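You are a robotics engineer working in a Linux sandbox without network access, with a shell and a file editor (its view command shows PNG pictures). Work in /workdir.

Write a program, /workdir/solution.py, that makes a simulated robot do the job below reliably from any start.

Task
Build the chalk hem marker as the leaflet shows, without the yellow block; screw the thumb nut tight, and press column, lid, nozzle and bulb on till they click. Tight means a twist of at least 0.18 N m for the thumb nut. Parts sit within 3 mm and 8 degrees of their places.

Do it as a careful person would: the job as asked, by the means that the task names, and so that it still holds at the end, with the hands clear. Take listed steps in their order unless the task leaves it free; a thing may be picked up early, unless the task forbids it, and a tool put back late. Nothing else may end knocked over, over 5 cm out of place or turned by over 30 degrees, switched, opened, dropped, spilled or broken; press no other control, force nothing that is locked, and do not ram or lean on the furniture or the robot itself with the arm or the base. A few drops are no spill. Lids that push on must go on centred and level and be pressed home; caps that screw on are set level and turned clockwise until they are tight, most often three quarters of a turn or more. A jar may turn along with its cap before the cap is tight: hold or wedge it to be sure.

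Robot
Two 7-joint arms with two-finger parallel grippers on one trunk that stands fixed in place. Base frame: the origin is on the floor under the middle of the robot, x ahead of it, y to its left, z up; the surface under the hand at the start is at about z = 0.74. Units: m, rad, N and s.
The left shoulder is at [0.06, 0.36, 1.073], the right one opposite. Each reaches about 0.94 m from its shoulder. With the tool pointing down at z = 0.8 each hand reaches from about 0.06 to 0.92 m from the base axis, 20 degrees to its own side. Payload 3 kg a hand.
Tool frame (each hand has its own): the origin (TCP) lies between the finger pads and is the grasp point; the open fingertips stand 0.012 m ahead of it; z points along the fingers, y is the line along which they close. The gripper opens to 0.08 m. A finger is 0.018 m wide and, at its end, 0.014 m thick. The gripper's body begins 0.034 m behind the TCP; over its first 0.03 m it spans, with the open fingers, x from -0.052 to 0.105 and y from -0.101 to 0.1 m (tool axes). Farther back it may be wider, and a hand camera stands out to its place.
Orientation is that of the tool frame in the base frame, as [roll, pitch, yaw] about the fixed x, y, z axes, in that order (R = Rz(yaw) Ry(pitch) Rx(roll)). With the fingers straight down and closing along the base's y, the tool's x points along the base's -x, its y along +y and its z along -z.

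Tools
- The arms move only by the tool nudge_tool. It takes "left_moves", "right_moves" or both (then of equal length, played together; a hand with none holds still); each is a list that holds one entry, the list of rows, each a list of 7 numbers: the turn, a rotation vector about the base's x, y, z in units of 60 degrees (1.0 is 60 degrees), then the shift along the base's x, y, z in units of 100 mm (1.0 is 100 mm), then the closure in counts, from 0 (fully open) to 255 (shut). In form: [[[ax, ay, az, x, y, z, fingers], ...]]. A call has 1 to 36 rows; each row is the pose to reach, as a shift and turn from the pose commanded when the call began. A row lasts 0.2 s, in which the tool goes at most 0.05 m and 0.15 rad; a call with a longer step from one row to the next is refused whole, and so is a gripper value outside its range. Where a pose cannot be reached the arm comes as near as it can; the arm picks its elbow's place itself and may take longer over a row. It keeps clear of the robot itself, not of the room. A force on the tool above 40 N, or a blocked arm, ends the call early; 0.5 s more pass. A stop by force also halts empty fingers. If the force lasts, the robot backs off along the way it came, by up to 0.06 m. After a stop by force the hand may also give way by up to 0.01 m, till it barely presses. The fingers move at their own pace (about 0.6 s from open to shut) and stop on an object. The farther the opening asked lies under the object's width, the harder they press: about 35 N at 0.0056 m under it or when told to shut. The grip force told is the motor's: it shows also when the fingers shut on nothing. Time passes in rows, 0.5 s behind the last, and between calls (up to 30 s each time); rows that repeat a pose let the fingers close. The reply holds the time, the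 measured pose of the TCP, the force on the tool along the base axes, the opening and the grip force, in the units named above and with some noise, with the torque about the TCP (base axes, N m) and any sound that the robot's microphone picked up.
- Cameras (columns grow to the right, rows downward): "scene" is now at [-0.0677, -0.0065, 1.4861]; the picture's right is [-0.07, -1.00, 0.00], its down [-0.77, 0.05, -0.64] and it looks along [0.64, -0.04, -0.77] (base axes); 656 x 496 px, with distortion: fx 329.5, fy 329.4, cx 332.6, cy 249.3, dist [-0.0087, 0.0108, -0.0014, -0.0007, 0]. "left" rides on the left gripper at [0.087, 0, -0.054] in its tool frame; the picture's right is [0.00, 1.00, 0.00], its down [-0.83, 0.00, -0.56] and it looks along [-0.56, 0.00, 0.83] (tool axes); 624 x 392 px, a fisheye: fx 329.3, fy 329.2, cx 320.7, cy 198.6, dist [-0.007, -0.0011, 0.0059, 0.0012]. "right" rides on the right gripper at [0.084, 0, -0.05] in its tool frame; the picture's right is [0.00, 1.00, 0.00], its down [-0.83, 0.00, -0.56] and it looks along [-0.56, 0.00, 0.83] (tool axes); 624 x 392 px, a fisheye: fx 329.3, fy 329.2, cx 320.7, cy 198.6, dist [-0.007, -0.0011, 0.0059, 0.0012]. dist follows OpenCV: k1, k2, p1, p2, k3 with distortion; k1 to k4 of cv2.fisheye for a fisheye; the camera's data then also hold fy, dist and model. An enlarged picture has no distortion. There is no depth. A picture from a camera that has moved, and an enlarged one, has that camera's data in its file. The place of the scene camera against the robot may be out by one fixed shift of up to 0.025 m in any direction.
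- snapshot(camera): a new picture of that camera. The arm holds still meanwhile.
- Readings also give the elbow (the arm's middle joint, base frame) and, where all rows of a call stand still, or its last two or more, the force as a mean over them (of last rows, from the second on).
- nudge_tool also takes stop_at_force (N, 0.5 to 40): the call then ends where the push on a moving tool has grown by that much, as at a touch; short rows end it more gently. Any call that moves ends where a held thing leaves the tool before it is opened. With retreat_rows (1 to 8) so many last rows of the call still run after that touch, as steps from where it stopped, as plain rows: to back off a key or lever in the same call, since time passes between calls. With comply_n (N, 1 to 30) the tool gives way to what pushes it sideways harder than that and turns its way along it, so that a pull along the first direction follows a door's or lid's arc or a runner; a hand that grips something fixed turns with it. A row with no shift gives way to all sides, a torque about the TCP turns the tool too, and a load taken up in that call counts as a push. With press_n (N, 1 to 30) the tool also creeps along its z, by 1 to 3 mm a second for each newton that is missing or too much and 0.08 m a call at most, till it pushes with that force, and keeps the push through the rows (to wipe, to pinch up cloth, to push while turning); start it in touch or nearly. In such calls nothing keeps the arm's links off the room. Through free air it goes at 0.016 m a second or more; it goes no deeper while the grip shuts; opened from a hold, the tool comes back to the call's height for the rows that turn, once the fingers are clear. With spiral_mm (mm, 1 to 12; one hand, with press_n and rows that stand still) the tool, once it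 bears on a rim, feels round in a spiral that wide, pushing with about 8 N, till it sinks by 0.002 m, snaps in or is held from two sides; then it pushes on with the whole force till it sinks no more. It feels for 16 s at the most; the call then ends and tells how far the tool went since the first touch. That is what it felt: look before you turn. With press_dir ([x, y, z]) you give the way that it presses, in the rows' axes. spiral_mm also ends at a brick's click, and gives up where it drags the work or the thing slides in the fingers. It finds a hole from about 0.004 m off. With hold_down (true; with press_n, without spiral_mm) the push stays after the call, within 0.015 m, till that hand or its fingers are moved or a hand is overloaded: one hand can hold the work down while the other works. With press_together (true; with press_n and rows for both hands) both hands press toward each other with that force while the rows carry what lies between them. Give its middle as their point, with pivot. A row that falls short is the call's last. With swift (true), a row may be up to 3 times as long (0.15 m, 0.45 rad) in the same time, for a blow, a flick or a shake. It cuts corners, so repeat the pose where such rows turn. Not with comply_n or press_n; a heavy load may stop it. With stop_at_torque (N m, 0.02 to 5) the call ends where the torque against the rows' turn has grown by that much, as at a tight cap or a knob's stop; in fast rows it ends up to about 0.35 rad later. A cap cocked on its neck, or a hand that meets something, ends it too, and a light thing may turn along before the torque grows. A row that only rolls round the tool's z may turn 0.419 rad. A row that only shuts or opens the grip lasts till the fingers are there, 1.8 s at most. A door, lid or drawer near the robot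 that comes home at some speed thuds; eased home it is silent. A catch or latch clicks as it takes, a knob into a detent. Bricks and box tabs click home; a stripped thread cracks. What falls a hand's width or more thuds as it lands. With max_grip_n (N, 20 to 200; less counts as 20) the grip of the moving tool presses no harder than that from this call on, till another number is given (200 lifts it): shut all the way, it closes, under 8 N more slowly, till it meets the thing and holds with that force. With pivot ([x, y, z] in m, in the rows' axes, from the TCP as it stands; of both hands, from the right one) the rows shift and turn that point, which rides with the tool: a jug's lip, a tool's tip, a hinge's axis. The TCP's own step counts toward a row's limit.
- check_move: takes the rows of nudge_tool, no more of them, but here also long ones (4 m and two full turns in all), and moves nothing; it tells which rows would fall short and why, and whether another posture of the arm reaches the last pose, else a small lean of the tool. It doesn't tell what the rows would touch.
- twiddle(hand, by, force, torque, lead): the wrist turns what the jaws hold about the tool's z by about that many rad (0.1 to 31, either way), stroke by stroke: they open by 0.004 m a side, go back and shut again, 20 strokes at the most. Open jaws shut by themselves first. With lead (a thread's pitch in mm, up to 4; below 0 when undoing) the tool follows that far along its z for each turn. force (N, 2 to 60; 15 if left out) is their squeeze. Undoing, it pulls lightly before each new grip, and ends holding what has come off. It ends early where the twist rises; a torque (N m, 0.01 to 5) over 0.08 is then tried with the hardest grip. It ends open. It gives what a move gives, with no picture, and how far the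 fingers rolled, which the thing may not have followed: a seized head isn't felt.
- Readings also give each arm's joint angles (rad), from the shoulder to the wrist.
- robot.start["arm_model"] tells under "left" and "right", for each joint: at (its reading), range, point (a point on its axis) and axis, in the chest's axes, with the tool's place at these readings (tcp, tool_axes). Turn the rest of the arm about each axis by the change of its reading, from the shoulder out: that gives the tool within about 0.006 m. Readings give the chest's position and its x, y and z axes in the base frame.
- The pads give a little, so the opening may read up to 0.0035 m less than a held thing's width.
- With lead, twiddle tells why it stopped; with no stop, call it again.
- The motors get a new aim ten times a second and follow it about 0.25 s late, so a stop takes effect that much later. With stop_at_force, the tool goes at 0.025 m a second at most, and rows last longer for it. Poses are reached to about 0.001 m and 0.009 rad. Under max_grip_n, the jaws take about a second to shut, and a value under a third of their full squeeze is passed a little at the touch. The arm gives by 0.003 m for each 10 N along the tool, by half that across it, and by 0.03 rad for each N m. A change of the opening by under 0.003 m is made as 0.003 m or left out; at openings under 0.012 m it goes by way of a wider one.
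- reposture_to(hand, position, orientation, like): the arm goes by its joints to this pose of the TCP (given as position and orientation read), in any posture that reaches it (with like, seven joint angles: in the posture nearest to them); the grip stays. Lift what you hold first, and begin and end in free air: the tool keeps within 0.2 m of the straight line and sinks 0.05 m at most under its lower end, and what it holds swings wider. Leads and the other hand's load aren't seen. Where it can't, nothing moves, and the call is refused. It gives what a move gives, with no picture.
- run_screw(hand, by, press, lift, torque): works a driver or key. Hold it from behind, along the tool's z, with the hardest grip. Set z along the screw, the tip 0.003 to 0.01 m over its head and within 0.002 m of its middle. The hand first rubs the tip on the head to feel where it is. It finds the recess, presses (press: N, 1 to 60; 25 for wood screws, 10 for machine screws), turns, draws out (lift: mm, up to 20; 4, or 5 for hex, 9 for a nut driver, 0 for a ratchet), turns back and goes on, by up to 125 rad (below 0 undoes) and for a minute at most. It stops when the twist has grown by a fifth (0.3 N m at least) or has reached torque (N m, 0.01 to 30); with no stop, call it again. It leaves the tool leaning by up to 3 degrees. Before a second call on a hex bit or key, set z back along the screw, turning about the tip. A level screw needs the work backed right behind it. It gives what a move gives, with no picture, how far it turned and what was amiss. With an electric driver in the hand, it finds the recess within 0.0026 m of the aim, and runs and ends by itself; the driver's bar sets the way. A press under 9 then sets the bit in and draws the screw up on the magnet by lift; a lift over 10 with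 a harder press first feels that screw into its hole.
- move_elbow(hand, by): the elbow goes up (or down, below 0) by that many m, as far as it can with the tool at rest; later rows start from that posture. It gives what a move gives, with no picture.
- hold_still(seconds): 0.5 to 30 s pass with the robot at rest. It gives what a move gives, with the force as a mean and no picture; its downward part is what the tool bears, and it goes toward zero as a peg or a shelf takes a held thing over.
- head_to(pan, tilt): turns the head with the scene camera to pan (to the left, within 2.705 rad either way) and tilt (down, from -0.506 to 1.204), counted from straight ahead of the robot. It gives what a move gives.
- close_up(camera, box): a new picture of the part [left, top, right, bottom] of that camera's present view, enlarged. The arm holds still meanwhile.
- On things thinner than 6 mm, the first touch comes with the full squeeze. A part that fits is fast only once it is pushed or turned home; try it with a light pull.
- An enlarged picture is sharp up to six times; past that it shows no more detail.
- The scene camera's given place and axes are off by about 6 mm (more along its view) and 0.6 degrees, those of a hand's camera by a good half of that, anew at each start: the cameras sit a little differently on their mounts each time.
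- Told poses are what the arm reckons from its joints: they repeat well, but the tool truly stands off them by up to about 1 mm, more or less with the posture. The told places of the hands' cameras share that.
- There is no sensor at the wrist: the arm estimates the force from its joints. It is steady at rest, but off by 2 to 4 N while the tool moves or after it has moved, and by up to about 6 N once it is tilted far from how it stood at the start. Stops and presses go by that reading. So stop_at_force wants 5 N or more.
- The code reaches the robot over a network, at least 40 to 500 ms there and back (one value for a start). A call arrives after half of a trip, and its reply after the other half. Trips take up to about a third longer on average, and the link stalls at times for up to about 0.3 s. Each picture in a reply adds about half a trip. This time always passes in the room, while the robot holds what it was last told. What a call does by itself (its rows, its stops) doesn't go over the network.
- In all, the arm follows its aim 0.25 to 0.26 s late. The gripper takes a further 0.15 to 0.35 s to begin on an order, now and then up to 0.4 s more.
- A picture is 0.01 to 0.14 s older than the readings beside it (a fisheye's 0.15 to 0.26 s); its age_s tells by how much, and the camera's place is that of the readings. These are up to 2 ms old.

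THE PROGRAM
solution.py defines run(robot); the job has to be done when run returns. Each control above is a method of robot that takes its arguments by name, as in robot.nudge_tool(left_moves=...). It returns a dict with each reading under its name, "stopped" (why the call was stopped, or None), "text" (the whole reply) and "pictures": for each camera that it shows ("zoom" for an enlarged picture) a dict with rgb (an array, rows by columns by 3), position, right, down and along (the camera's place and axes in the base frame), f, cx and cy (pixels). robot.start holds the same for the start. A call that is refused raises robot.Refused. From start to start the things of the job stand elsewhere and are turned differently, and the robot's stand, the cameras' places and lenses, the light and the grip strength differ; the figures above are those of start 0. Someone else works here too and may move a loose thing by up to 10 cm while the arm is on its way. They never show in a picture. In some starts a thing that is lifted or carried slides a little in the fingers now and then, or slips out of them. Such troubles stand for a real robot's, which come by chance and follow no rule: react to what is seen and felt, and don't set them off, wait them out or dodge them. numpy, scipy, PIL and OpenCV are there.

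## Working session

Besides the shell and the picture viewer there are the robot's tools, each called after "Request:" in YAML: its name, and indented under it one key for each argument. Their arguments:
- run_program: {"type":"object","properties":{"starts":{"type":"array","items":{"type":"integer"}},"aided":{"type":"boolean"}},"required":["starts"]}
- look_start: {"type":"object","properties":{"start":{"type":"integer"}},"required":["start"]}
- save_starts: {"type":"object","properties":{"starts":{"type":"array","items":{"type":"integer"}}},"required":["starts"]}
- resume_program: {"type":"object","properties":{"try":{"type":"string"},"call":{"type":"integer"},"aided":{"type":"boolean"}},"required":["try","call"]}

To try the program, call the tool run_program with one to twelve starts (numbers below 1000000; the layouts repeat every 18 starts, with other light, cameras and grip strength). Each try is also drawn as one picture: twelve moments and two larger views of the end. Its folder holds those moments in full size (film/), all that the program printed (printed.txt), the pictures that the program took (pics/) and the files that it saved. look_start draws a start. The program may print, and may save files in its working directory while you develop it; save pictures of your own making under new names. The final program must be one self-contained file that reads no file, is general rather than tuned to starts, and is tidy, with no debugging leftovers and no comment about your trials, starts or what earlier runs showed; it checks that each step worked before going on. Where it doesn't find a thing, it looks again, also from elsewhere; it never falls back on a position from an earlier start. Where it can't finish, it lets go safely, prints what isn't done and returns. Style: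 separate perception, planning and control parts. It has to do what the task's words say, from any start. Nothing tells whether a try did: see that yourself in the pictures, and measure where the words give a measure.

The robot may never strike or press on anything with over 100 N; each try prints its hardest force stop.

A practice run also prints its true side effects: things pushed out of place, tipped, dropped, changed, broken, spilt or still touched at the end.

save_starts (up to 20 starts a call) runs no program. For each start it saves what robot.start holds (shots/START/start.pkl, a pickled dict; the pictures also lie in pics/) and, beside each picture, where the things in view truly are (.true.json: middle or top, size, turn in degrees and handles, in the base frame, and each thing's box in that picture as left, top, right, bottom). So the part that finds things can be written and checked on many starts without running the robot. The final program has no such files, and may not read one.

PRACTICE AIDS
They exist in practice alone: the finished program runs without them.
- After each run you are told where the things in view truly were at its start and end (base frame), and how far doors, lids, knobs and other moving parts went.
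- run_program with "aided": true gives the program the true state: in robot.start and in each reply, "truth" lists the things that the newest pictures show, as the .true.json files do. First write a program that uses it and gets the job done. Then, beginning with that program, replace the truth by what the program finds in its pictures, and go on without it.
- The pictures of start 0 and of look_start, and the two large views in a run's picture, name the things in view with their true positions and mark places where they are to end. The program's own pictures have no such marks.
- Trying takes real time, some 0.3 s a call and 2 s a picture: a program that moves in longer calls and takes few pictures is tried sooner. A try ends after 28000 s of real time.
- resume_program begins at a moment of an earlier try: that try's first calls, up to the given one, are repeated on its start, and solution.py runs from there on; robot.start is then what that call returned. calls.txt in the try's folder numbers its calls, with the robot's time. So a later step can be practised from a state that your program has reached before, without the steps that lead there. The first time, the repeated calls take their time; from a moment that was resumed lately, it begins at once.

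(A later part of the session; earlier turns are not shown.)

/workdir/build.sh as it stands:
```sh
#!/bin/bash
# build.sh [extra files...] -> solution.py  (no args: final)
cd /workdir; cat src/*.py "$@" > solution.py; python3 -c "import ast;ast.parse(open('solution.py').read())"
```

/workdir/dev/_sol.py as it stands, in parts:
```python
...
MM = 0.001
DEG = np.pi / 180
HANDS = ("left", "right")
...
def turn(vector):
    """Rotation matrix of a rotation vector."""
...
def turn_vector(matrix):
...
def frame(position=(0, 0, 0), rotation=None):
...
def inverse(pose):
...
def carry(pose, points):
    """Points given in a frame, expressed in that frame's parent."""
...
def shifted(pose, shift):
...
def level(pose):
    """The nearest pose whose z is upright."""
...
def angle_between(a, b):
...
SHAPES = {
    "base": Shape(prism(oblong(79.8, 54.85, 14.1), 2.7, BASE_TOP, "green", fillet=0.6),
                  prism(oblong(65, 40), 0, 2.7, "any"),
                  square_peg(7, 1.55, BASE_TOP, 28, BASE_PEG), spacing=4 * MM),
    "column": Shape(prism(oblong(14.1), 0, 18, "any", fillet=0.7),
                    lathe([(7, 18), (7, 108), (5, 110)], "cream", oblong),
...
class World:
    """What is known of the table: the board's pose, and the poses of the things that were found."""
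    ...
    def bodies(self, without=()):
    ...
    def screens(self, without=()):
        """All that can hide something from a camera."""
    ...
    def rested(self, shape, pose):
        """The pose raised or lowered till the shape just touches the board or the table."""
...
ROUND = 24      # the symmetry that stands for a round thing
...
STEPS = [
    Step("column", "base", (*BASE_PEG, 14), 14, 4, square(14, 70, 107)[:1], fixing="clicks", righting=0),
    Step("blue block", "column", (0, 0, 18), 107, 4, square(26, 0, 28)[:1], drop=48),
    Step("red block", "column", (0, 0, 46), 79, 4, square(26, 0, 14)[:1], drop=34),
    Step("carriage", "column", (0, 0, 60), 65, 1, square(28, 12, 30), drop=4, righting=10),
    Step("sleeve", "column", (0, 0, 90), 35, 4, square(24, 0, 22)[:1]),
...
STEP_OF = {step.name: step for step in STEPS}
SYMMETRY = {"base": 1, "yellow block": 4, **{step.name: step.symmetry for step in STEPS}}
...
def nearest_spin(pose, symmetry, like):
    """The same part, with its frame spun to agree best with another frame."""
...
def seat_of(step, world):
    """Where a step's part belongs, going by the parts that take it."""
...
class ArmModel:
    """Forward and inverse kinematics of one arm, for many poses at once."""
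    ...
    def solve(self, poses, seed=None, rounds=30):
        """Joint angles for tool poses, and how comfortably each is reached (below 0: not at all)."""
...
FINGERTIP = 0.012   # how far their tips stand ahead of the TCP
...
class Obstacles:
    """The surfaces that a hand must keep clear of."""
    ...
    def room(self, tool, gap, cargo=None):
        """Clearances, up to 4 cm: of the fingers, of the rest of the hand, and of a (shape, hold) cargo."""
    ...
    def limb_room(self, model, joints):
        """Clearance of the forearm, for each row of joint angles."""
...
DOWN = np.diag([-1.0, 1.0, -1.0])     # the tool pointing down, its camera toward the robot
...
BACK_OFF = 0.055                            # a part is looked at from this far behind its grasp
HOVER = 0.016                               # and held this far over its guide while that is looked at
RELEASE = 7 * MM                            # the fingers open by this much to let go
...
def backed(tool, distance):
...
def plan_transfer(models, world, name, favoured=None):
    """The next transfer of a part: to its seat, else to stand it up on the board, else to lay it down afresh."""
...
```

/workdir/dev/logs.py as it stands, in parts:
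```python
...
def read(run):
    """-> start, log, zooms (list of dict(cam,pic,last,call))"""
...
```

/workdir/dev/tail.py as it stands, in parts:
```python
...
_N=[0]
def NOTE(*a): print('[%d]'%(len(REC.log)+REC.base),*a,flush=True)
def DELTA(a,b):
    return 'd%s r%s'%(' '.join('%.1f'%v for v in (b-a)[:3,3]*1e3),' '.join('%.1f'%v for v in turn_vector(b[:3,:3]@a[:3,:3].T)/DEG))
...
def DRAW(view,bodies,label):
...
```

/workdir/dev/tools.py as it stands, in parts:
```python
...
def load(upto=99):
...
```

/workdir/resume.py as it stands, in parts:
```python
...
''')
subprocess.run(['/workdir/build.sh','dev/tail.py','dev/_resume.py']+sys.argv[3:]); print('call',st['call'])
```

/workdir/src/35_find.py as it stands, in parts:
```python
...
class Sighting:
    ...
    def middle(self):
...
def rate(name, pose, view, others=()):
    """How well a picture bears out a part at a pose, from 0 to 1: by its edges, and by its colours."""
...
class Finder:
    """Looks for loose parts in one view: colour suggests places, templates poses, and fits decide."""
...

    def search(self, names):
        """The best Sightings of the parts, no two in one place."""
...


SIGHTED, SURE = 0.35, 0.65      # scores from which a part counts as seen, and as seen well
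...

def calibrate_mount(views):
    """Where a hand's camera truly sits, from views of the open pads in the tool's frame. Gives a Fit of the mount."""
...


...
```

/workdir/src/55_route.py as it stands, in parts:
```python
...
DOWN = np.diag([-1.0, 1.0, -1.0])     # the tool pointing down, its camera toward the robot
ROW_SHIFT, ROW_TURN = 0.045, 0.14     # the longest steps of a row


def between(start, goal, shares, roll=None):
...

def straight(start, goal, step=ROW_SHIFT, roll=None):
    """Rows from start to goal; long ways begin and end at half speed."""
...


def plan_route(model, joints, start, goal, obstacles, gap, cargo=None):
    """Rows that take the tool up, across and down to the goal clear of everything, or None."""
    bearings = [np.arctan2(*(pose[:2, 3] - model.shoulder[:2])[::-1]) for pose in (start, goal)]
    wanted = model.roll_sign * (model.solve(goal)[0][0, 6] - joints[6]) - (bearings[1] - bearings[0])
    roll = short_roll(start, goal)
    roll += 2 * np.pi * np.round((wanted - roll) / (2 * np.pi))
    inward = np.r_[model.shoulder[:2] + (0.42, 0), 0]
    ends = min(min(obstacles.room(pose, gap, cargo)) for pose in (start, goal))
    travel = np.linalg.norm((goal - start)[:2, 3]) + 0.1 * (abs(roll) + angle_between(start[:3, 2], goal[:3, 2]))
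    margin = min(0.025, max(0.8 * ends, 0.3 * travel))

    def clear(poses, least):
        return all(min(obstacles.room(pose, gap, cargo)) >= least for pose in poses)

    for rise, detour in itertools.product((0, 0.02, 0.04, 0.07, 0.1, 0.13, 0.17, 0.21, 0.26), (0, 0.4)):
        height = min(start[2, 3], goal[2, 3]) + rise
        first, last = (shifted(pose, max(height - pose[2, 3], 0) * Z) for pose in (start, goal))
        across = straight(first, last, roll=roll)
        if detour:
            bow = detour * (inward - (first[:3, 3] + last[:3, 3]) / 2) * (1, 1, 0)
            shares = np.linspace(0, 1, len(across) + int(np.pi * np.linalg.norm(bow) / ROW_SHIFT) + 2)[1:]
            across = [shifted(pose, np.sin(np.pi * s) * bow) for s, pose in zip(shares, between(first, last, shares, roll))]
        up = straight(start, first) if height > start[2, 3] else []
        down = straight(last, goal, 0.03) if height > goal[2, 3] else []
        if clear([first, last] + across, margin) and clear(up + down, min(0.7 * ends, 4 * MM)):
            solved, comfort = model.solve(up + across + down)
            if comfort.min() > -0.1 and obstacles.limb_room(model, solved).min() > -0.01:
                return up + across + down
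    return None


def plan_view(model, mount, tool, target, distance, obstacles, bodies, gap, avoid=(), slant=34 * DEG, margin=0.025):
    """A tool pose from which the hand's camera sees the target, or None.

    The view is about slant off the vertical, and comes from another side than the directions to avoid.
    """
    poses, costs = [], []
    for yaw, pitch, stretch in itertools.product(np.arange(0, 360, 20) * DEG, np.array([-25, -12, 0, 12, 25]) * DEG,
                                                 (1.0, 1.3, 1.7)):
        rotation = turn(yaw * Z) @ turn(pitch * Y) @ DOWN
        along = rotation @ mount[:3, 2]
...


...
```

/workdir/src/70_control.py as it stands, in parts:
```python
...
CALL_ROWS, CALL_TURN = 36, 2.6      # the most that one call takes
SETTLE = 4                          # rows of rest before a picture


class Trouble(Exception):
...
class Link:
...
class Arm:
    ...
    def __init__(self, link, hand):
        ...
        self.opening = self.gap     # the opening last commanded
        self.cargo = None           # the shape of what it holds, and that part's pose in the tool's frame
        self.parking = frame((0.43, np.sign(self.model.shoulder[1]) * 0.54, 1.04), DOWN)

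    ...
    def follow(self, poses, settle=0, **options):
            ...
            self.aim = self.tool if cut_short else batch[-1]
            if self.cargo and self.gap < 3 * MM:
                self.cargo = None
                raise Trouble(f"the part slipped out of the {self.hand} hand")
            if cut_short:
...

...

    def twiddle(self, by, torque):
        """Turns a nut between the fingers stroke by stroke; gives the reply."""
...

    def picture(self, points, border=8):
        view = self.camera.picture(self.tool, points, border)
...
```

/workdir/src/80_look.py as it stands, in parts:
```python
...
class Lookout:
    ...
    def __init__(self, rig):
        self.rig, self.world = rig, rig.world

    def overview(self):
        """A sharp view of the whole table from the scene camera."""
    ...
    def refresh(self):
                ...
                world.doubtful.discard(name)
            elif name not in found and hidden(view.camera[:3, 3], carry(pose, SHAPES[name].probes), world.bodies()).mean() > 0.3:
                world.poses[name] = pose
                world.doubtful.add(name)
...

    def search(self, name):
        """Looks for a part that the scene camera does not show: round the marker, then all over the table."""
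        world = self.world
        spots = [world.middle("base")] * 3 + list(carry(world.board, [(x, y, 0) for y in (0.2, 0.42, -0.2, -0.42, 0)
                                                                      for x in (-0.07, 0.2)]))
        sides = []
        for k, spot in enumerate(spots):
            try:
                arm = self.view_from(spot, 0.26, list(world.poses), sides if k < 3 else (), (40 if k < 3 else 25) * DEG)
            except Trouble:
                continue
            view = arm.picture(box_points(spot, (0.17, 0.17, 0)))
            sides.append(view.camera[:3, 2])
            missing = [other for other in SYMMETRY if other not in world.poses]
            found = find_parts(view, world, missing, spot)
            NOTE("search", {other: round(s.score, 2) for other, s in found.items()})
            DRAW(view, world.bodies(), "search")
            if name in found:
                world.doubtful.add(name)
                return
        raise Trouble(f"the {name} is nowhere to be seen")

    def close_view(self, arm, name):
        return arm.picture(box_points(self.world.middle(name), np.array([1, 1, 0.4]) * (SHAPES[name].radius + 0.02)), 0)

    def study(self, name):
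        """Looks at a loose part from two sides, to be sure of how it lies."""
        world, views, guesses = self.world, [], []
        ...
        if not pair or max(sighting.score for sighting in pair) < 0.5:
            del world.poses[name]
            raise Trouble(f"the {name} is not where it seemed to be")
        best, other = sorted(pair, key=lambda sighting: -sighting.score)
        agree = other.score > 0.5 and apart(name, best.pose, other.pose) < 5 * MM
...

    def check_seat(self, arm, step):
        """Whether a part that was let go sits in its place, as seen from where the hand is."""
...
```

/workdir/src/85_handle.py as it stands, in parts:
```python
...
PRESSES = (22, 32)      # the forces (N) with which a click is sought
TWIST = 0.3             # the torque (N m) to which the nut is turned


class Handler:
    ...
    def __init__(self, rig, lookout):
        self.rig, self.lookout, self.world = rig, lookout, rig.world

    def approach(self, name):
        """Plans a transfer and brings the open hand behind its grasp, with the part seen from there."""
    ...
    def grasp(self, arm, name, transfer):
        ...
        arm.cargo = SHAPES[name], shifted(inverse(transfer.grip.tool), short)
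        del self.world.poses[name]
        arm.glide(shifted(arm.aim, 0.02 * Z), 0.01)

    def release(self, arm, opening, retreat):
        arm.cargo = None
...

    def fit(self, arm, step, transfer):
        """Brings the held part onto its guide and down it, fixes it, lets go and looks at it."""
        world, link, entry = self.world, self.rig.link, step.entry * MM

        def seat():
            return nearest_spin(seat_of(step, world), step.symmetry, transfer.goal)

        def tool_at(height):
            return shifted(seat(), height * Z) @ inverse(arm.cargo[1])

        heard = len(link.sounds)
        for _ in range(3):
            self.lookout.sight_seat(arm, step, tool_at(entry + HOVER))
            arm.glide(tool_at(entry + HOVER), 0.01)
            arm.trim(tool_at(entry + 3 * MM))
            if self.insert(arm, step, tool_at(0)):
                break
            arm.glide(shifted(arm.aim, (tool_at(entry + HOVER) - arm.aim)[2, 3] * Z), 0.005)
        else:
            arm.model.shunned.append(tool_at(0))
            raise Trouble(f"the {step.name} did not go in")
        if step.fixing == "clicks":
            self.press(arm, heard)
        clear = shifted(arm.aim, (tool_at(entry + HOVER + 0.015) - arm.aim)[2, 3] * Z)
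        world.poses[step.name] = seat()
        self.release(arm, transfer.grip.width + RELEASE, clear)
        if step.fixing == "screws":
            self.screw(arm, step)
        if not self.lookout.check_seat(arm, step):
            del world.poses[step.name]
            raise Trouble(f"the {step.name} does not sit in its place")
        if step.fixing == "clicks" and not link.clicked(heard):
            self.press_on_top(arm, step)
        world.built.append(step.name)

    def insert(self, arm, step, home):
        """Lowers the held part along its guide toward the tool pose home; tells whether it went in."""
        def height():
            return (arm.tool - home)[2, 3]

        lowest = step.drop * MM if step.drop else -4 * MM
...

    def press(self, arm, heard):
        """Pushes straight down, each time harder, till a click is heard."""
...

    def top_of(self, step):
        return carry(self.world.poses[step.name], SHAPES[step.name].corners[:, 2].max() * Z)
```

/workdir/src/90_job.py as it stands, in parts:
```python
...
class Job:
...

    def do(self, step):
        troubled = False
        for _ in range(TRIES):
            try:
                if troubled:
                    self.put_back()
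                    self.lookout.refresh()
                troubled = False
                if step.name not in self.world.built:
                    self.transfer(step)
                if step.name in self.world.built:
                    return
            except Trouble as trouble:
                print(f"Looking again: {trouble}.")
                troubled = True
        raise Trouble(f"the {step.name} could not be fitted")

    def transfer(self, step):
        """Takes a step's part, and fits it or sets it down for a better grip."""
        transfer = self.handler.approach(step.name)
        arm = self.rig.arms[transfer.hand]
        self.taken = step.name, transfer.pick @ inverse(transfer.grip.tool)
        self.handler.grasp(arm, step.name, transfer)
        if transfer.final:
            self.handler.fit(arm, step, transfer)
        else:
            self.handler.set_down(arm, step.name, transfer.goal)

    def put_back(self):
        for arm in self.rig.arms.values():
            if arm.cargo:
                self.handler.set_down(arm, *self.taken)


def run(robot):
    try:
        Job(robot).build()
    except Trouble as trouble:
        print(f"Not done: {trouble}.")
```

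```bash
cd /workdir && python3 - <<'E'
import re
def sub(path, old, new, count=1):
    s=open(path).read()
    assert old in s, (path, old[:60])
    open(path,'w').write(s.replace(old,new,count))
def cut(path, a, b, new):
    s=open(path).read()
    i=s.index(a); j=s.index(b,i) if b else len(s)
    open(path,'w').write(s[:i]+new+s[j:])
open('dev/ed.py','w').write('''def sub(path, old, new, count=1):
    path='/workdir/src/'+path if '/' not in path else path
    s=open(path).read()
    assert old in s, (path, old[:60])
    open(path,'w').write(s.replace(old,new,count))
def cut(path, a, b, new):
    path='/workdir/src/'+path if '/' not in path else path
    s=open(path).read()
    i=s.index(a); j=s.index(b,i) if b else len(s)
    open(path,'w').write(s[:i]+new+s[j:])
''')
# ---- control
cut('src/70_control.py','    def twiddle(','    def picture(self, points','''    def roll(self, angle, step=0.4):
        """Waits for the fingers, then turns the tool about its own z."""
        angles = np.linspace(0, angle, int(np.ceil(abs(angle) / step)) + 1)
        if self.follow([self.aim @ frame(rotation=turn(a * Z)) for a in angles], max_grip_n=self.squeeze)["stopped"]:
            raise Trouble(f"the {self.hand} hand was stopped in its turn")

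    def wind_back(self, stroke):
        """Turns the tool to where it has room for a clockwise stroke."""
        model = self.model
        self.roll(model.roll_sign * (model.roll_range.mean() - self.joints[6]) - stroke / 2)

    def set_fingers(self, opening):
        self.opening = opening
        self.follow([self.aim], settle=1, max_grip_n=self.squeeze)

''')
sub('src/70_control.py','''        self.cargo = None           # the shape''','''        self.squeeze = HARD         # the most that the fingers may press
        self.cargo = None           # the shape''')
sub('src/70_control.py','''SETTLE = 4                          # rows of rest before a picture
''','''SETTLE = 4                          # rows of rest before a picture
LIGHT, HARD = 20, 200               # limits (N) to the grip
''')
sub('src/70_control.py','''            if self.cargo and self.gap < 3 * MM:
                self.cargo = None
''','''            if self.cargo and (self.gap < 3 * MM or "left the tool" in (reply["stopped"] or "")):
                self.cargo, self.lost_at = None, self.tool[:3, 3]
''')
sub('src/70_control.py','''        self.parking = frame(''','''        self.lost_at = None         # where a part last slipped out
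        self.parking = frame(''')
# ---- route
cut('src/55_route.py','def plan_route(','def plan_view(','''def plan_route(model, joints, start, goal, obstacles, gap, cargo=None):
    """Rows that take the tool up, across and down to the goal clear of everything, or None.

    A part is carried slowly and no higher than need be, so that it would not fall far.
    """
    bearings = [np.arctan2(*(pose[:2, 3] - model.shoulder[:2])[::-1]) for pose in (start, goal)]
    wanted = model.roll_sign * (model.solve(goal)[0][0, 6] - joints[6]) - (bearings[1] - bearings[0])
    roll = short_roll(start, goal)
    roll += 2 * np.pi * np.round((wanted - roll) / (2 * np.pi))
    angle = np.hypot(roll, angle_between(start[:3, 2], goal[:3, 2]))
    distance = np.linalg.norm((goal - start)[:2, 3])
    ends = min(min(obstacles.room(pose, gap, cargo)) for pose in (start, goal))
    margin = min(0.018 if cargo else 0.028, max(0.8 * ends, 0.3 * (distance + 0.1 * angle)))
    step, lowest = CARRY_SHIFT if cargo else ROW_SHIFT, min(start[2, 3], goal[2, 3])

    def clear(pose, least):
        return min(obstacles.room(pose, gap, cargo)) >= least

    def lifted(pose, height):
        return shifted(pose, (height - pose[2, 3]) * Z)

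    for detour, rise in ((0, 0), (0, 0.05), (0.4, 0), (0.4, 0.08), (0.7, 0.15)):
        bow = detour * (np.r_[model.shoulder[:2] + (0.42, 0), 0] - (start + goal)[:3, 3] / 2) * (1, 1, 0)
        length = distance + np.pi * np.linalg.norm(bow)
        shares = np.linspace(0, 1, int(np.ceil(max(length / (0.8 * step), angle / ROW_TURN, 1))) + 1)
        track = [shifted(pose, np.sin(np.pi * s) * bow) for s, pose in zip(shares, between(start, goal, shares, roll))]
        levels = [(lowest if cargo else pose[2, 3]) + rise + np.arange(0, 0.3, 0.01) for pose in track]
        floors = np.array([next((z for z in heights if clear(lifted(pose, z), margin)), heights[-1])
                           for pose, heights in zip(track, levels)])
        floors[[0, -1]] = np.maximum(floors[[0, -1]], (start[2, 3], goal[2, 3]))
        heights = (floors - (1.2 if cargo else 0.6) * max(length, 0.1 * angle) * np.abs(shares[:, None] - shares)).max(1)
        corners = [start] + [lifted(pose, z) for pose, z in zip(track, heights)] + [goal]
        rows = [row for a, b in zip(corners, corners[1:]) if not np.allclose(a, b, atol=1e-4) for row in straight(a, b, step)]
        rows = between(start, (rows or [goal])[0], [0.5]) + rows[:-1] + between(([start] + rows)[-2 + (not rows)], goal, [0.5, 1])
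        if all(clear(row, min(0.7 * ends, 4 * MM)) for row in rows):
            solved, comfort = model.solve(rows)
            if comfort.min() > -0.1 and obstacles.limb_room(model, solved).min() > -0.01:
                return rows
    return None


''')
cut('src/55_route.py','def straight(','def plan_route(','''def straight(start, goal, step=ROW_SHIFT):
    """Rows from start to goal."""
    angle = np.hypot(angle_between(start[:3, 2], goal[:3, 2]), short_roll(start, goal))
    rows = int(np.ceil(max(np.linalg.norm(goal[:3, 3] - start[:3, 3]) / step, angle / ROW_TURN - 0.03, 1e-6)))
    return between(start, goal, np.arange(1, rows + 1) / rows)


def eased(start, rows):
    """The rows with the first and the last at half speed."""
    first = between(start, rows[0], [0.5]) + rows
    return first[:-1] + between(first[-2], first[-1], [0.5, 1])


''')
sub('src/55_route.py','''        rows = between(start, (rows or [goal])[0], [0.5]) + rows[:-1] + between(([start] + rows)[-2 + (not rows)], goal, [0.5, 1])
''','''        rows = eased(start, rows or [goal])
''')
sub('src/55_route.py','''ROW_SHIFT, ROW_TURN = 0.045, 0.14     # the longest steps of a row
''','''ROW_SHIFT, ROW_TURN = 0.045, 0.14     # the longest steps of a row
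CARRY_SHIFT = 0.032                   # and with a part in the hand
''')
# ---- handling
cut('src/85_handle.py','    def fit(self','    def insert(','''    def fit(self, arm, step, transfer):
        """Brings the held part onto its guide and down it, presses it if it clicks, and lets go."""
        world, entry = self.world, step.entry * MM

        def seat():
            return nearest_spin(seat_of(step, world), step.symmetry, transfer.goal)

        def tool_at(height):
            return shifted(seat(), height * Z) @ inverse(arm.cargo[1])

        heard = len(self.rig.link.sounds)
        for _ in range(3):
            self.lookout.sight_seat(arm, step, tool_at(entry + HOVER))
            arm.glide(tool_at(entry + HOVER), 0.01)
            arm.trim(tool_at(entry + 3 * MM))
            if self.insert(arm, step, tool_at(0)):
                break
            arm.glide(shifted(arm.aim, (tool_at(entry + HOVER) - arm.aim)[2, 3] * Z), 0.005)
        else:
            arm.model.shunned.append(tool_at(0))
            raise Trouble(f"the {step.name} did not go in")
        if step.fixing == "clicks":
            self.press(arm, step, heard)
        clear = shifted(arm.aim, (tool_at(entry + HOVER + 0.015) - arm.aim)[2, 3] * Z)
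        world.poses[step.name] = seat()
        self.release(arm, transfer.grip.width + RELEASE, clear)

    def finish(self, arm, step):
        """Makes a part that was let go on its guide fast, and sees that it sits in its place."""
        try:
            if step.fixing == "screws" and step.name not in self.fast:
                self.screw(arm, step)
            if step.fixing == "clicks" and step.name not in self.fast:
                self.press_on_top(arm, step)
            if not self.lookout.check_seat(arm, step):
                raise Trouble(f"the {step.name} does not sit in its place")
        except Trouble:
            del self.world.poses[step.name]
            raise
        self.world.built.append(step.name)

''')
cut('src/85_handle.py','    def press(self','    def top_of(','''    def press(self, arm, step, heard):
        """Pushes straight down, each time harder, till a click is among the sounds from the given one on."""
        for force in PRESSES:
            before = arm.tool
            arm.creep(shifted(arm.aim, -0.018 * Z), force, 1 * MM)
            NOTE("press", force, DELTA(before, arm.tool), arm.reading("wrist_force"), self.rig.link.readings.get("heard"))
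            if self.rig.link.clicked(heard):
                self.fast.add(step.name)
                return

    def press_on_top(self, arm, step):
        """Presses a part home with the shut fingers."""
        heard, top = len(self.rig.link.sounds), self.top_of(step)
        pose = plan_upright(arm.model, arm.tool, top + (FINGERTIP + 5 * MM) * Z, Obstacles(self.world, [step.name]), 0)
        if pose is None:
            raise Trouble(f"the {step.name} cannot be pressed from above")
        arm.opening = 0
        self.rig.go(arm, shifted(pose, 0.02 * Z))
        arm.creep(shifted(pose, -8 * MM * Z), TOUCH, 2 * MM)
        self.press(arm, step, heard)
        arm.opening = 0.04
        arm.glide(shifted(pose, 0.04 * Z), settle=SETTLE)

    def screw(self, arm, step):
        """Runs the nut that sits on its stud down with a light grip, and tightens it."""
        seat = self.world.poses[step.name]
        pose = plan_upright(arm.model, arm.tool, seat[:3, 3] + (FINGERTIP + 2.5 * MM) * Z, Obstacles(self.world), NUT_GAP)
        if pose is None:
            raise Trouble("the nut cannot be reached from above")
        arm.opening = NUT_GAP
        self.rig.go(arm, shifted(pose, 0.025 * Z))
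        try:
            if arm.creep(pose, TOUCH):
                raise Trouble("the fingers do not get round the nut")
            for strokes in (8, 1, 1, 1, 1, 2, 2):
                for _ in range(strokes):
                    arm.wind_back(STROKE)
                    self.twist(arm, STROKE, LIGHT)
                if self.tighten(arm):
                    self.fast.add(step.name)
                    return
            raise Trouble("the nut did not get tight")
        finally:
            self.release(arm, NUT_GAP, shifted(arm.aim, 0.04 * Z))

    def twist(self, arm, angle, squeeze):
        """One clockwise stroke. Gives the twist that the nut bears at its end: the torque that goes as the fingers open."""
        arm.opening, arm.squeeze = 0, squeeze
        arm.roll(angle, angle / 3 if squeeze == HARD else 0.4)
        gap, loaded = arm.gap, arm.reading("ft_torque")[2]
        arm.squeeze = HARD
        arm.set_fingers(NUT_GAP)
        NOTE("twist", angle, gap, round(loaded - arm.reading("ft_torque")[2], 2), arm.tool[:3, 3].round(4), self.rig.link.readings.get("heard"))
        if abs(gap - STEP_OF["nut"].pinches[0].width * MM) > 2.5 * MM:
            raise Trouble("the nut is not between the fingers")
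        return loaded - arm.reading("ft_torque")[2]

    def tighten(self, arm):
        """Short, slow strokes with the hardest grip; tells whether two of them found the nut tight."""
        arm.wind_back(STROKE)
        twists = [self.twist(arm, 0.16, HARD) for _ in range(2)]
        while len(twists) < 10 and max(twists) > TIGHT / 2 and sorted(twists)[-2] < 1.4 * TIGHT:
            twists.append(self.twist(arm, 0.16, HARD))
        return sorted(twists)[-2] >= TIGHT

''')
sub('src/85_handle.py','''TWIST = 0.3             # the torque (N m) to which the nut is turned
''','''TIGHT = 0.18            # the twist (N m) that the nut has to bear
STROKE = 4.4            # the turn (rad) of one stroke on the nut
NUT_GAP = 0.042         # the opening of the fingers between strokes
''')
sub('src/85_handle.py','''lookout, rig.world
''','''lookout, rig.world
        self.fast = set()       # the parts that have clicked or are tight
''')
sub('src/85_handle.py','''        del self.world.poses[name]
        arm.glide(shifted(arm.aim, 0.02 * Z), 0.01)
''','''        del self.world.poses[name]
        self.fast.discard(name)
        arm.glide(shifted(arm.aim, 0.012 * Z), 0.006)
''')
# ---- job
cut('src/90_job.py','    def do(self','    def put_back(','''    def do(self, step):
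        troubled = False
        for _ in range(TRIES):
            try:
                if troubled:
                    self.recover(step)
                troubled = False
                if step.name not in self.world.built:
                    self.transfer(step)
                if step.name in self.world.built:
                    return
            except Trouble as trouble:
                print(f"Looking again: {trouble}.")
                NOTE("TROUBLE", trouble)
                troubled = True
        raise Trouble(f"the {step.name} could not be fitted")

    def transfer(self, step):
        """Takes a step's part, and fits it or sets it down for a better grip."""
        transfer = self.handler.approach(step.name)
        arm = self.rig.arms[transfer.hand]
        self.taken = step.name, transfer.pick @ inverse(transfer.grip.tool)
        self.handler.grasp(arm, step.name, transfer)
        if transfer.final:
            self.handler.fit(arm, step, transfer)
            self.handler.finish(arm, step)
        else:
            self.handler.set_down(arm, step.name, transfer.goal)

    def recover(self, step):
        """Empties the hands and looks at everything anew; a part that has got to its place is finished there."""
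        self.put_back()
        self.lookout.refresh()
        if step.name not in self.world.poses or step.name in self.world.doubtful:
            arm, seated = self.lookout.look_at_guide(step)
            if seated:
                self.handler.finish(arm, step)

''')
# ---- look
sub('src/80_look.py','''            elif name not in found and hidden(view.camera[:3, 3], carry(pose, SHAPES[name].probes), world.bodies()).mean() > 0.3:
''','''            elif name not in found or (name in trusted and found[name].score < SURE):
''')
cut('src/80_look.py','    def search(','    def close_view(','''    def search(self, name):
        """Looks for a part that the scene camera does not show: where it fell, round the marker, then all over the table."""
        world = self.world
        spots = [np.r_[arm.lost_at[:2], world.board[2, 3]] for arm in self.rig.arms.values() if arm.lost_at is not None]
        spots += [world.middle("base")] * 3
        close = len(spots)
        spots += list(carry(world.board, [(x, y, 0) for y in (0.2, 0.42, -0.2, -0.42, 0) for x in (-0.07, 0.2)]))
        sides = []
        for k, spot in enumerate(spots):
            try:
                arm = self.view_from(spot, 0.26, list(world.poses), sides if k < close else (), (40 if k < close else 25) * DEG)
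                view = arm.picture(box_points(spot, (0.17, 0.17, 0)))
                sides.append(view.camera[:3, 2])
                lead = Finder(view, world, spot).search([name]).get(name)
                NOTE("search", lead and (round(lead.score, 2), lead.middle.round(3)))
                DRAW(view, world.bodies() + ([(SHAPES[name], lead.pose)] if lead else []), "search")
                if lead and all(np.linalg.norm(lead.middle - other) > 0.01 for other in self.false_leads[name]):
                    world.poses[name] = lead.pose
                    world.doubtful.add(name)
                    self.study(name)
                    return
            except Trouble:
                continue
        self.false_leads[name].clear()
        raise Trouble(f"the {name} is nowhere to be seen")

''')
sub('src/80_look.py','''        self.rig, self.world = rig, rig.world
''','''        self.rig, self.world = rig, rig.world
        self.false_leads = {name: [] for name in SYMMETRY}     # where a part seemed to be and was not
''')
sub('src/80_look.py','''            del world.poses[name]
            raise Trouble(f"the {name} is not where it seemed to be")
''','''            self.false_leads[name].append(world.middle(name))
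            del world.poses[name]
            raise Trouble(f"the {name} is not where it seemed to be")
''')
sub('src/80_look.py','''    def check_seat(''','''    def look_at_guide(self, step):
        """Looks for a part on its own guide. Gives the arm that looked, and whether the part is down in its place."""
        world, shape, seat = self.world, SHAPES[step.name], seat_of(step, self.world)
        top = shifted(seat, step.entry * MM * Z)
        arm = self.view_from(carry((seat + top) / 2, shape.middle), 0.13 + shape.radius + step.entry * MM / 2,
                             [step.name, step.on], slant=40 * DEG)
        view = arm.picture(np.r_[carry(seat, shape.corners), carry(top, shape.corners)], 25)
        sighting = fit_on_guide(step, seat, view, world.screens([step.name]))
        NOTE("on guide", round(sighting.score, 2), DELTA(seat, sighting.pose))
        DRAW(view, world.bodies([step.name]) + [(shape, sighting.pose)], f"{step.name} on guide {sighting.score:.2f}")
        if sighting.score < 0.55:
            return arm, False
        seated = (sighting.pose - seat)[2, 3] < step.reach - step.drop * MM + 1.5 * MM
        world.poses[step.name] = shifted(sighting.pose, (seat - sighting.pose)[2, 3] * seated * Z)
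        world.doubtful.discard(step.name)
        return arm, seated

    def check_seat(''')
sub('src/35_find.py','''def calibrate_mount(''','''def fit_on_guide(step, seat, view, others):
    """The best Sighting of a part at any height along its guide."""
    slack = [2 * MM, 2 * MM, 2 * MM, 3 * DEG, 3 * DEG, 0.01 * DEG if step.symmetry == ROUND else 3 * DEG]
    poses = [fit_pose(SHAPES[step.name], shifted(seat, height * MM * Z), [view], slack, others, 3 * MM).pose
             for height in np.arange(0, step.entry + 3, 4)]
    score, pose = max(((rate(step.name, pose, view, others), pose) for pose in poses), key=lambda entry: entry[0])
    return Sighting(step.name, pose, score, score)


def calibrate_mount(''')
sub('dev/tail.py',"def NOTE(*a): print('[%d]'%(len(REC.log)+REC.base),*a,flush=True)","def NOTE(*a):\n    with open('notes.txt','a') as f: print('[%d]'%(len(REC.log)+REC.base),*a,file=f)")
E
cat resume.py dev/replay.py dev/t8.py; cat src/30_fit.py | sed -n 1,239p | grep -n "^def \|^class \|    def " 
```

```text
"""python3 resume.py RUN PART -> dev solution.py that goes on from that checkpoint; prints the call to resume at."""
import sys,pickle,base64,zlib,subprocess,glob,numpy as np
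run,part=sys.argv[1:3]
st=pickle.load(open(glob.glob('/workdir/runs/%s/cp_%s.pkl'%(run,part))[0],'rb'))
s=dict(st['start']); s.pop('truth',None); s['pictures']={c:dict(p,rgb=p['rgb'].shape) for c,p in s['pictures'].items()}; st['start']=s
st['readings'].pop('truth',None)
blob=base64.b64encode(zlib.compress(pickle.dumps(st))).decode()
open('/workdir/dev/_resume.py','w').write('_CP=%r\n'%blob+'''
def _resumed(rec):
    import base64,zlib
    st=_pickle.loads(zlib.decompress(base64.b64decode(_CP))); now=rec.start
    for p in st['start']['pictures'].values(): p['rgb']=np.zeros(p['rgb'],np.uint8)
    rec.start=st['start']; rec.base=st['call']
    job=Job(rec); r=job.rig; r.link.readings=now if 'left_position' in now else st['readings']
    r.world.board=st['board']; r.world.poses=st['poses']; r.world.built=st['built']; r.world.doubtful=st.get('doubtful',set()); r.scene.mount,r.scene.grey=st['scene']
    for h,a in r.arms.items(): a.camera.mount,a.camera.grey,a.aim,a.opening=st['arms'][h]
    job.lookout.survey=lambda:None
    _RESUME_HOOK(job,st)
    global Job_
    real=Job
    globals()['Job']=lambda robot:job
    try: _run0(rec)
    finally: globals()['Job']=real
_run0=_run; _run=_resumed
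''')
subprocess.run(['/workdir/build.sh','dev/tail.py','dev/_resume.py']+sys.argv[3:]); print('call',st['call'])
"""replay(run, upto=None, current=True) -> (module, exception): runs a try's solution (or the current one) on its logged replies."""
from logs import *
import types,traceback,os
class Done(BaseException): pass
class Robot:
    class Refused(Exception): pass
    def __init__(s,run,upto=None):
        s.start,s.log,Z=read(run); s.i=0; s.upto=upto or len(s.log)
    def __getattr__(s,name):
        def f(**k):
            if s.i>=s.upto: raise Done()
            n,kk,r=s.log[s.i]; s.i+=1
            if n!=name: print('diverged at',s.i,n,name); raise Done()
            if isinstance(r,str): raise s.Refused(r)
            return r
        return f
def replay(run,upto=None,current=False,hook=None):
    path='/workdir/solution.py' if current else '/workdir/runs/%s/solution.py'%run
    src=open(path).read().split('# ---- development only ----')[0]
    m=types.ModuleType('sol'); sys.modules['sol']=m; exec(compile(src,path,'exec'),m.__dict__)
    r=Robot(run,upto); m.REC=r
    for k in 'NOTE DRAW DELTA EXTRA SOUND'.split(): setattr(m,k,lambda *a:None)
    if hook: hook(m)
    try: m.Job(r).build() if hasattr(m,'Job') else m.run(r)
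    except BaseException as e:
        fr={}; tb=e.__traceback__
        while tb: fr[tb.tb_frame.f_code.co_name]=tb.tb_frame.f_locals; tb=tb.tb_next
        if not isinstance(e,Done): print('EXC',repr(e))
        return m,fr
    return m,None
from logs import *
S=load(60)
from _sol import *
from multiprocessing import Pool
W=pickle.load(open('worlds.pkl','rb'))
import os
ONLY=os.environ.get('ONLY')
def job(n):
    st=pickle.load(open('/workdir/shots/%d/start.pkl'%n,'rb'))
    models={h:ArmModel(st['arm_model'][h],np.array(st['chest position'])) for h in HANDS}
    w=World(W[n][0]); w.poses.update(W[n][1]); line='%2d'%n; hand=None; T0=time.time()
    for step in STEPS:
        if ONLY and step.name not in ONLY: w.poses[step.name]=seat_of(step,w); continue
        for k in range(4):
            t0=time.time(); t=plan_transfer(models,w,step.name,hand)
            if t is None: line+=' [%s NONE]'%step.name; break
            hand=t.hand; put=t.goal@t.grip.tool
            sl=lambda T:angle_between(T[:3,2],-Z)/DEG
            line+=' %s%s:%s%.0f/%.0f'%(step.name[:3],'' if t.final else '*',hand[0].upper(),sl(t.pick),sl(put))+('c%.1f'%t.cost if t.cost>2.5 else '')
            if time.time()-t0>4: line+='(%.0fs)'%(time.time()-t0)
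            if t.final: break
            g=t.goal
            w.poses[step.name]=w.rested(SHAPES[step.name],level(g)) if g[2,2]>.8 else g
        w.poses[step.name]=seat_of(step,w)
    print(line,'%.0fs'%(time.time()-T0),flush=True)
if __name__=='__main__':
    Pool(2).map(job,[int(a) for a in sys.argv[1:]] or range(18),1)
5:def colour_likeness(rgb):
10:    def near(middle, width):
27:class View:
30:    def __init__(self, picture, tool, mount, grey=(128, 128, 128), hand_bodies=()):
40:    def camera(self):
43:    def project(self, points):
47:    def rays(self, pixels):
51:    def at_height(self, pixels, z):
55:    def inside(self, pixels, border=3):
58:    def pixel_size(self, point):
61:    def sample(self, pixels):
67:def hidden(eye, points, bodies):
91:def edge_points(shape, index, share, eye):
106:class Outline:
118:def outline(shape, pose, view, others=(), count=260):
143:def edge_candidates(view, line, reach, keep=4):
165:class Matches:
168:    def __init__(self, shape, pose, view, others, reach):
175:    def residuals(self, pose, sigma):
188:    def support(self, pose, tolerance):
195:class Fit:
202:def fit_pose(shape, pose, views, slack, others=(), reach=3 * MM, prior=None, axes=None, pivot=None):
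```

```bash
cd /workdir && ./build.sh dev/tail.py && cd dev && cat tools.py | head -20 && cat > t10.py <<'E'
from logs import *
S=load(60)
from _sol import *
from multiprocessing import Pool
W=pickle.load(open('worlds.pkl','rb'))
def job(n):
    st=pickle.load(open('/workdir/shots/%d/start.pkl'%n,'rb'))
    models={h:ArmModel(st['arm_model'][h],np.array(st['chest position'])) for h in HANDS}
    w=World(W[n][0]); w.poses.update(W[n][1]); line='%2d'%n; hand=None; T0=time.time()
    for step in STEPS:
        for k in range(4):
            t=plan_transfer(models,w,step.name,hand)
            if t is None: line+=' [%s NONE]'%step.name; break
            hand=t.hand; m=models[hand]
            park=frame((0.43, np.sign(m.shoulder[1]) * 0.54, 1.04), DOWN)
            t0=time.time()
            a=plan_route(m,m.solve(park)[0][0],park,backed(t.pick,BACK_OFF),Obstacles(w),t.opening)
            pose=w.poses.pop(step.name); hold=inverse(t.grip.tool); cargo=(SHAPES[step.name],hold)
            s0=shifted(t.pick,0.012*Z)
            g=shifted(t.goal,((step.entry-step.drop)*MM+HOVER if t.final else 0.02)*Z)@t.grip.tool
            b=plan_route(m,m.solve(s0)[0][0],s0,g,Obstacles(w),t.grip.width,cargo)
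            hs=[carry(r@hold,SHAPES[step.name].corners)[:,2].min()-.749 for r in b] if b else [0]
            ok=all(np.linalg.norm(p[:3,3]-q[:3,3])<.0499 and np.linalg.norm(turn_vector(p[:3,:3]@q[:3,:3].T))<.149 for rows,s in((a,park),(b,s0)) if rows for p,q in zip([s]+rows,rows))
            line+=' %s:%s/%s,h%.0f/%.0f%s'%(step.name[:3],a and len(a),b and len(b),np.mean(hs)*1e3,max(hs)*1e3,'' if ok else ' BADSTEP')+('(%.0fs)'%(time.time()-t0) if time.time()-t0>2 else '')
            if t.final: break
            g=t.goal
            w.poses[step.name]=w.rested(SHAPES[step.name],level(g)) if g[2,2]>.8 else g
        w.poses[step.name]=seat_of(step,w); w.built.append(step.name)
    print(line,'%.0fs'%(time.time()-T0),flush=True)
if __name__=='__main__':
    Pool(2).map(job,[int(a) for a in sys.argv[1:]] or range(18),1)
E
export OMP_NUM_THREADS=1 OPENBLAS_NUM_THREADS=1; timeout 500 python3 t10.py 0 1 4 5 6 10 12 16
```

```text
import sys,glob,pickle,json,time
sys.path.insert(0,'/workdir/dev')
def load(upto=99):
    src=''.join(open(f).read() for f in sorted(glob.glob('/workdir/src/*.py')) if int(f.split('/')[-1][:2])<=upto)
    open('/workdir/dev/_sol.py','w').write(src)
    import importlib,_sol
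    return importlib.reload(_sol)
import numpy as np, cv2
def campose(p):
    R=np.array([p['right'],p['down'],p['along']],float).T
    u,_,v=np.linalg.svd(R); T=np.eye(4); T[:3,:3]=u@v; T[:3,3]=p['position']; return T
def overlay(S,view,bodies,scale=1,crop=True,raw=None,count=500):
    im=np.clip(view.image if raw is None else raw,0,255).astype(np.uint8)
    im=cv2.resize(im,None,fx=scale,fy=scale,interpolation=cv2.INTER_CUBIC); P=[]
    for i,(sh,T) in enumerate(bodies):
        l=S.outline(sh,T,view,[b for j,b in enumerate(bodies) if j!=i],count=count)
        for p,r in zip(l.pixels,l.rim):
            q=(p+0.5)*scale-0.5; P.append(q)
            cv2.circle(im,(int(q[0]*16),int(q[1]*16)),10,(0,255,0) if r else (255,0,255),-1,cv2.LINE_AA,4)
    if crop and P:
 0 col:26/16,h35/52 blu:12/23,h71/162 red:18/28,h66/158 car:19/15,h106/162 sle:20/18,h95/162 nut:13/28,h81/162 jar:21/18,h93/162 sie:24/21,h91/162 lid:11/24,h84/162 noz:12/20,h28/41 noz:12/30,h28/45 noz:14/17,h74/142 pip:27/20,h82/152 bul:15/16,h116/171 41s
 4 col:22/13,h35/52 blu:13/25,h70/162 red:14/22,h80/162 car:32/18,h89/162 sle:23/19,h84/162 nut:15/21,h89/161 jar:14/15,h118/162 sie:21/22,h87/162 lid:25/25,h83/162 noz:20/27,h30/45 noz:12/15,h80/142 pip:10/22,h84/162 bul:16/15,h79/155 25s
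 1 col:16/16,h35/52 blu:28/25,h29/42 [blue block NONE] red:14/30,h65/162 car:27/17,h87/162 sle:25/20,h85/162 nut:10/27,h69/162 jar:15/18,h104/162 sie:23/16,h105/162 lid:24/23,h88/162 noz:19/20,h23/28 noz:14/17,h62/142 pip:17/20,h85/162 bul:19/16,h32/52 bul:20/30,h117/164 83s
 5 col:17/16,h35/52 blu:20/21,h77/162 red:13/25,h72/162 car:15/16,h97/162 sle:18/13,h113/162 nut:13/28,h81/162 jar:20/19,h94/162 sie:20/23,h85/162 lid:13/23,h82/162 noz:15/11,h21/22 noz:14/30,h27/39 noz:14/17,h62/142 pip:18/19,h106/161 bul:19/16,h118/165 30s
 6 col:18/12,h32/52 blu:12/33,h59/162 red:11/27,h65/163 car:18/18,h87/162 sle:26/26,h69/162 nut:13/26,h69/162 jar:None/42,h60/156 sie:16/23,h108/163 lid:19/23,h76/152 noz:13/None,h0/0 noz:29/23,h70/142 pip:20/23,h74/152 bul:16/22,h115/167 38s
10 col:26/16,h34/52 blu:11/24,h69/162 red:12/25,h71/162 car:20/16,h94/162 sle:18/14,h118/162 nut:11/27,h72/162 jar:13/22,h71/152 sie:21/21,h93/162 lid:16/19,h101/162 noz:14/15,h25/31 noz:25/28,h71/142 pip:17/22,h83/162 bul:21/24,h63/120 bul:17/16,h95/153 30s
12 col:16/16,h37/52 blu:13/23,h81/162 red:13/20,h85/162 car:24/20,h86/161 sle:14/19,h100/162 nut:12/28,h76/162 jar:24/17,h92/152 sie:12/17,h98/162 lid:10/23,h80/161 noz:18/20,h27/40 noz:14/16,h73/141 pip:12/20,h85/159 bul:15/17,h124/165 27s
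16 col:19/15,h34/52 blu:17/21,h80/162 red:13/25,h72/162 car:23/25,h95/162 sle:21/17,h92/162 nut:20/24,h73/163 jar:14/19,h87/162 sie:23/22,h89/162 lid:18/21,h93/162 noz:13/25,h30/44 noz:14/25,h28/41 noz:14/16,h74/142 pip:13/15,h98/162 bul:20/17,h120/168 27s
```

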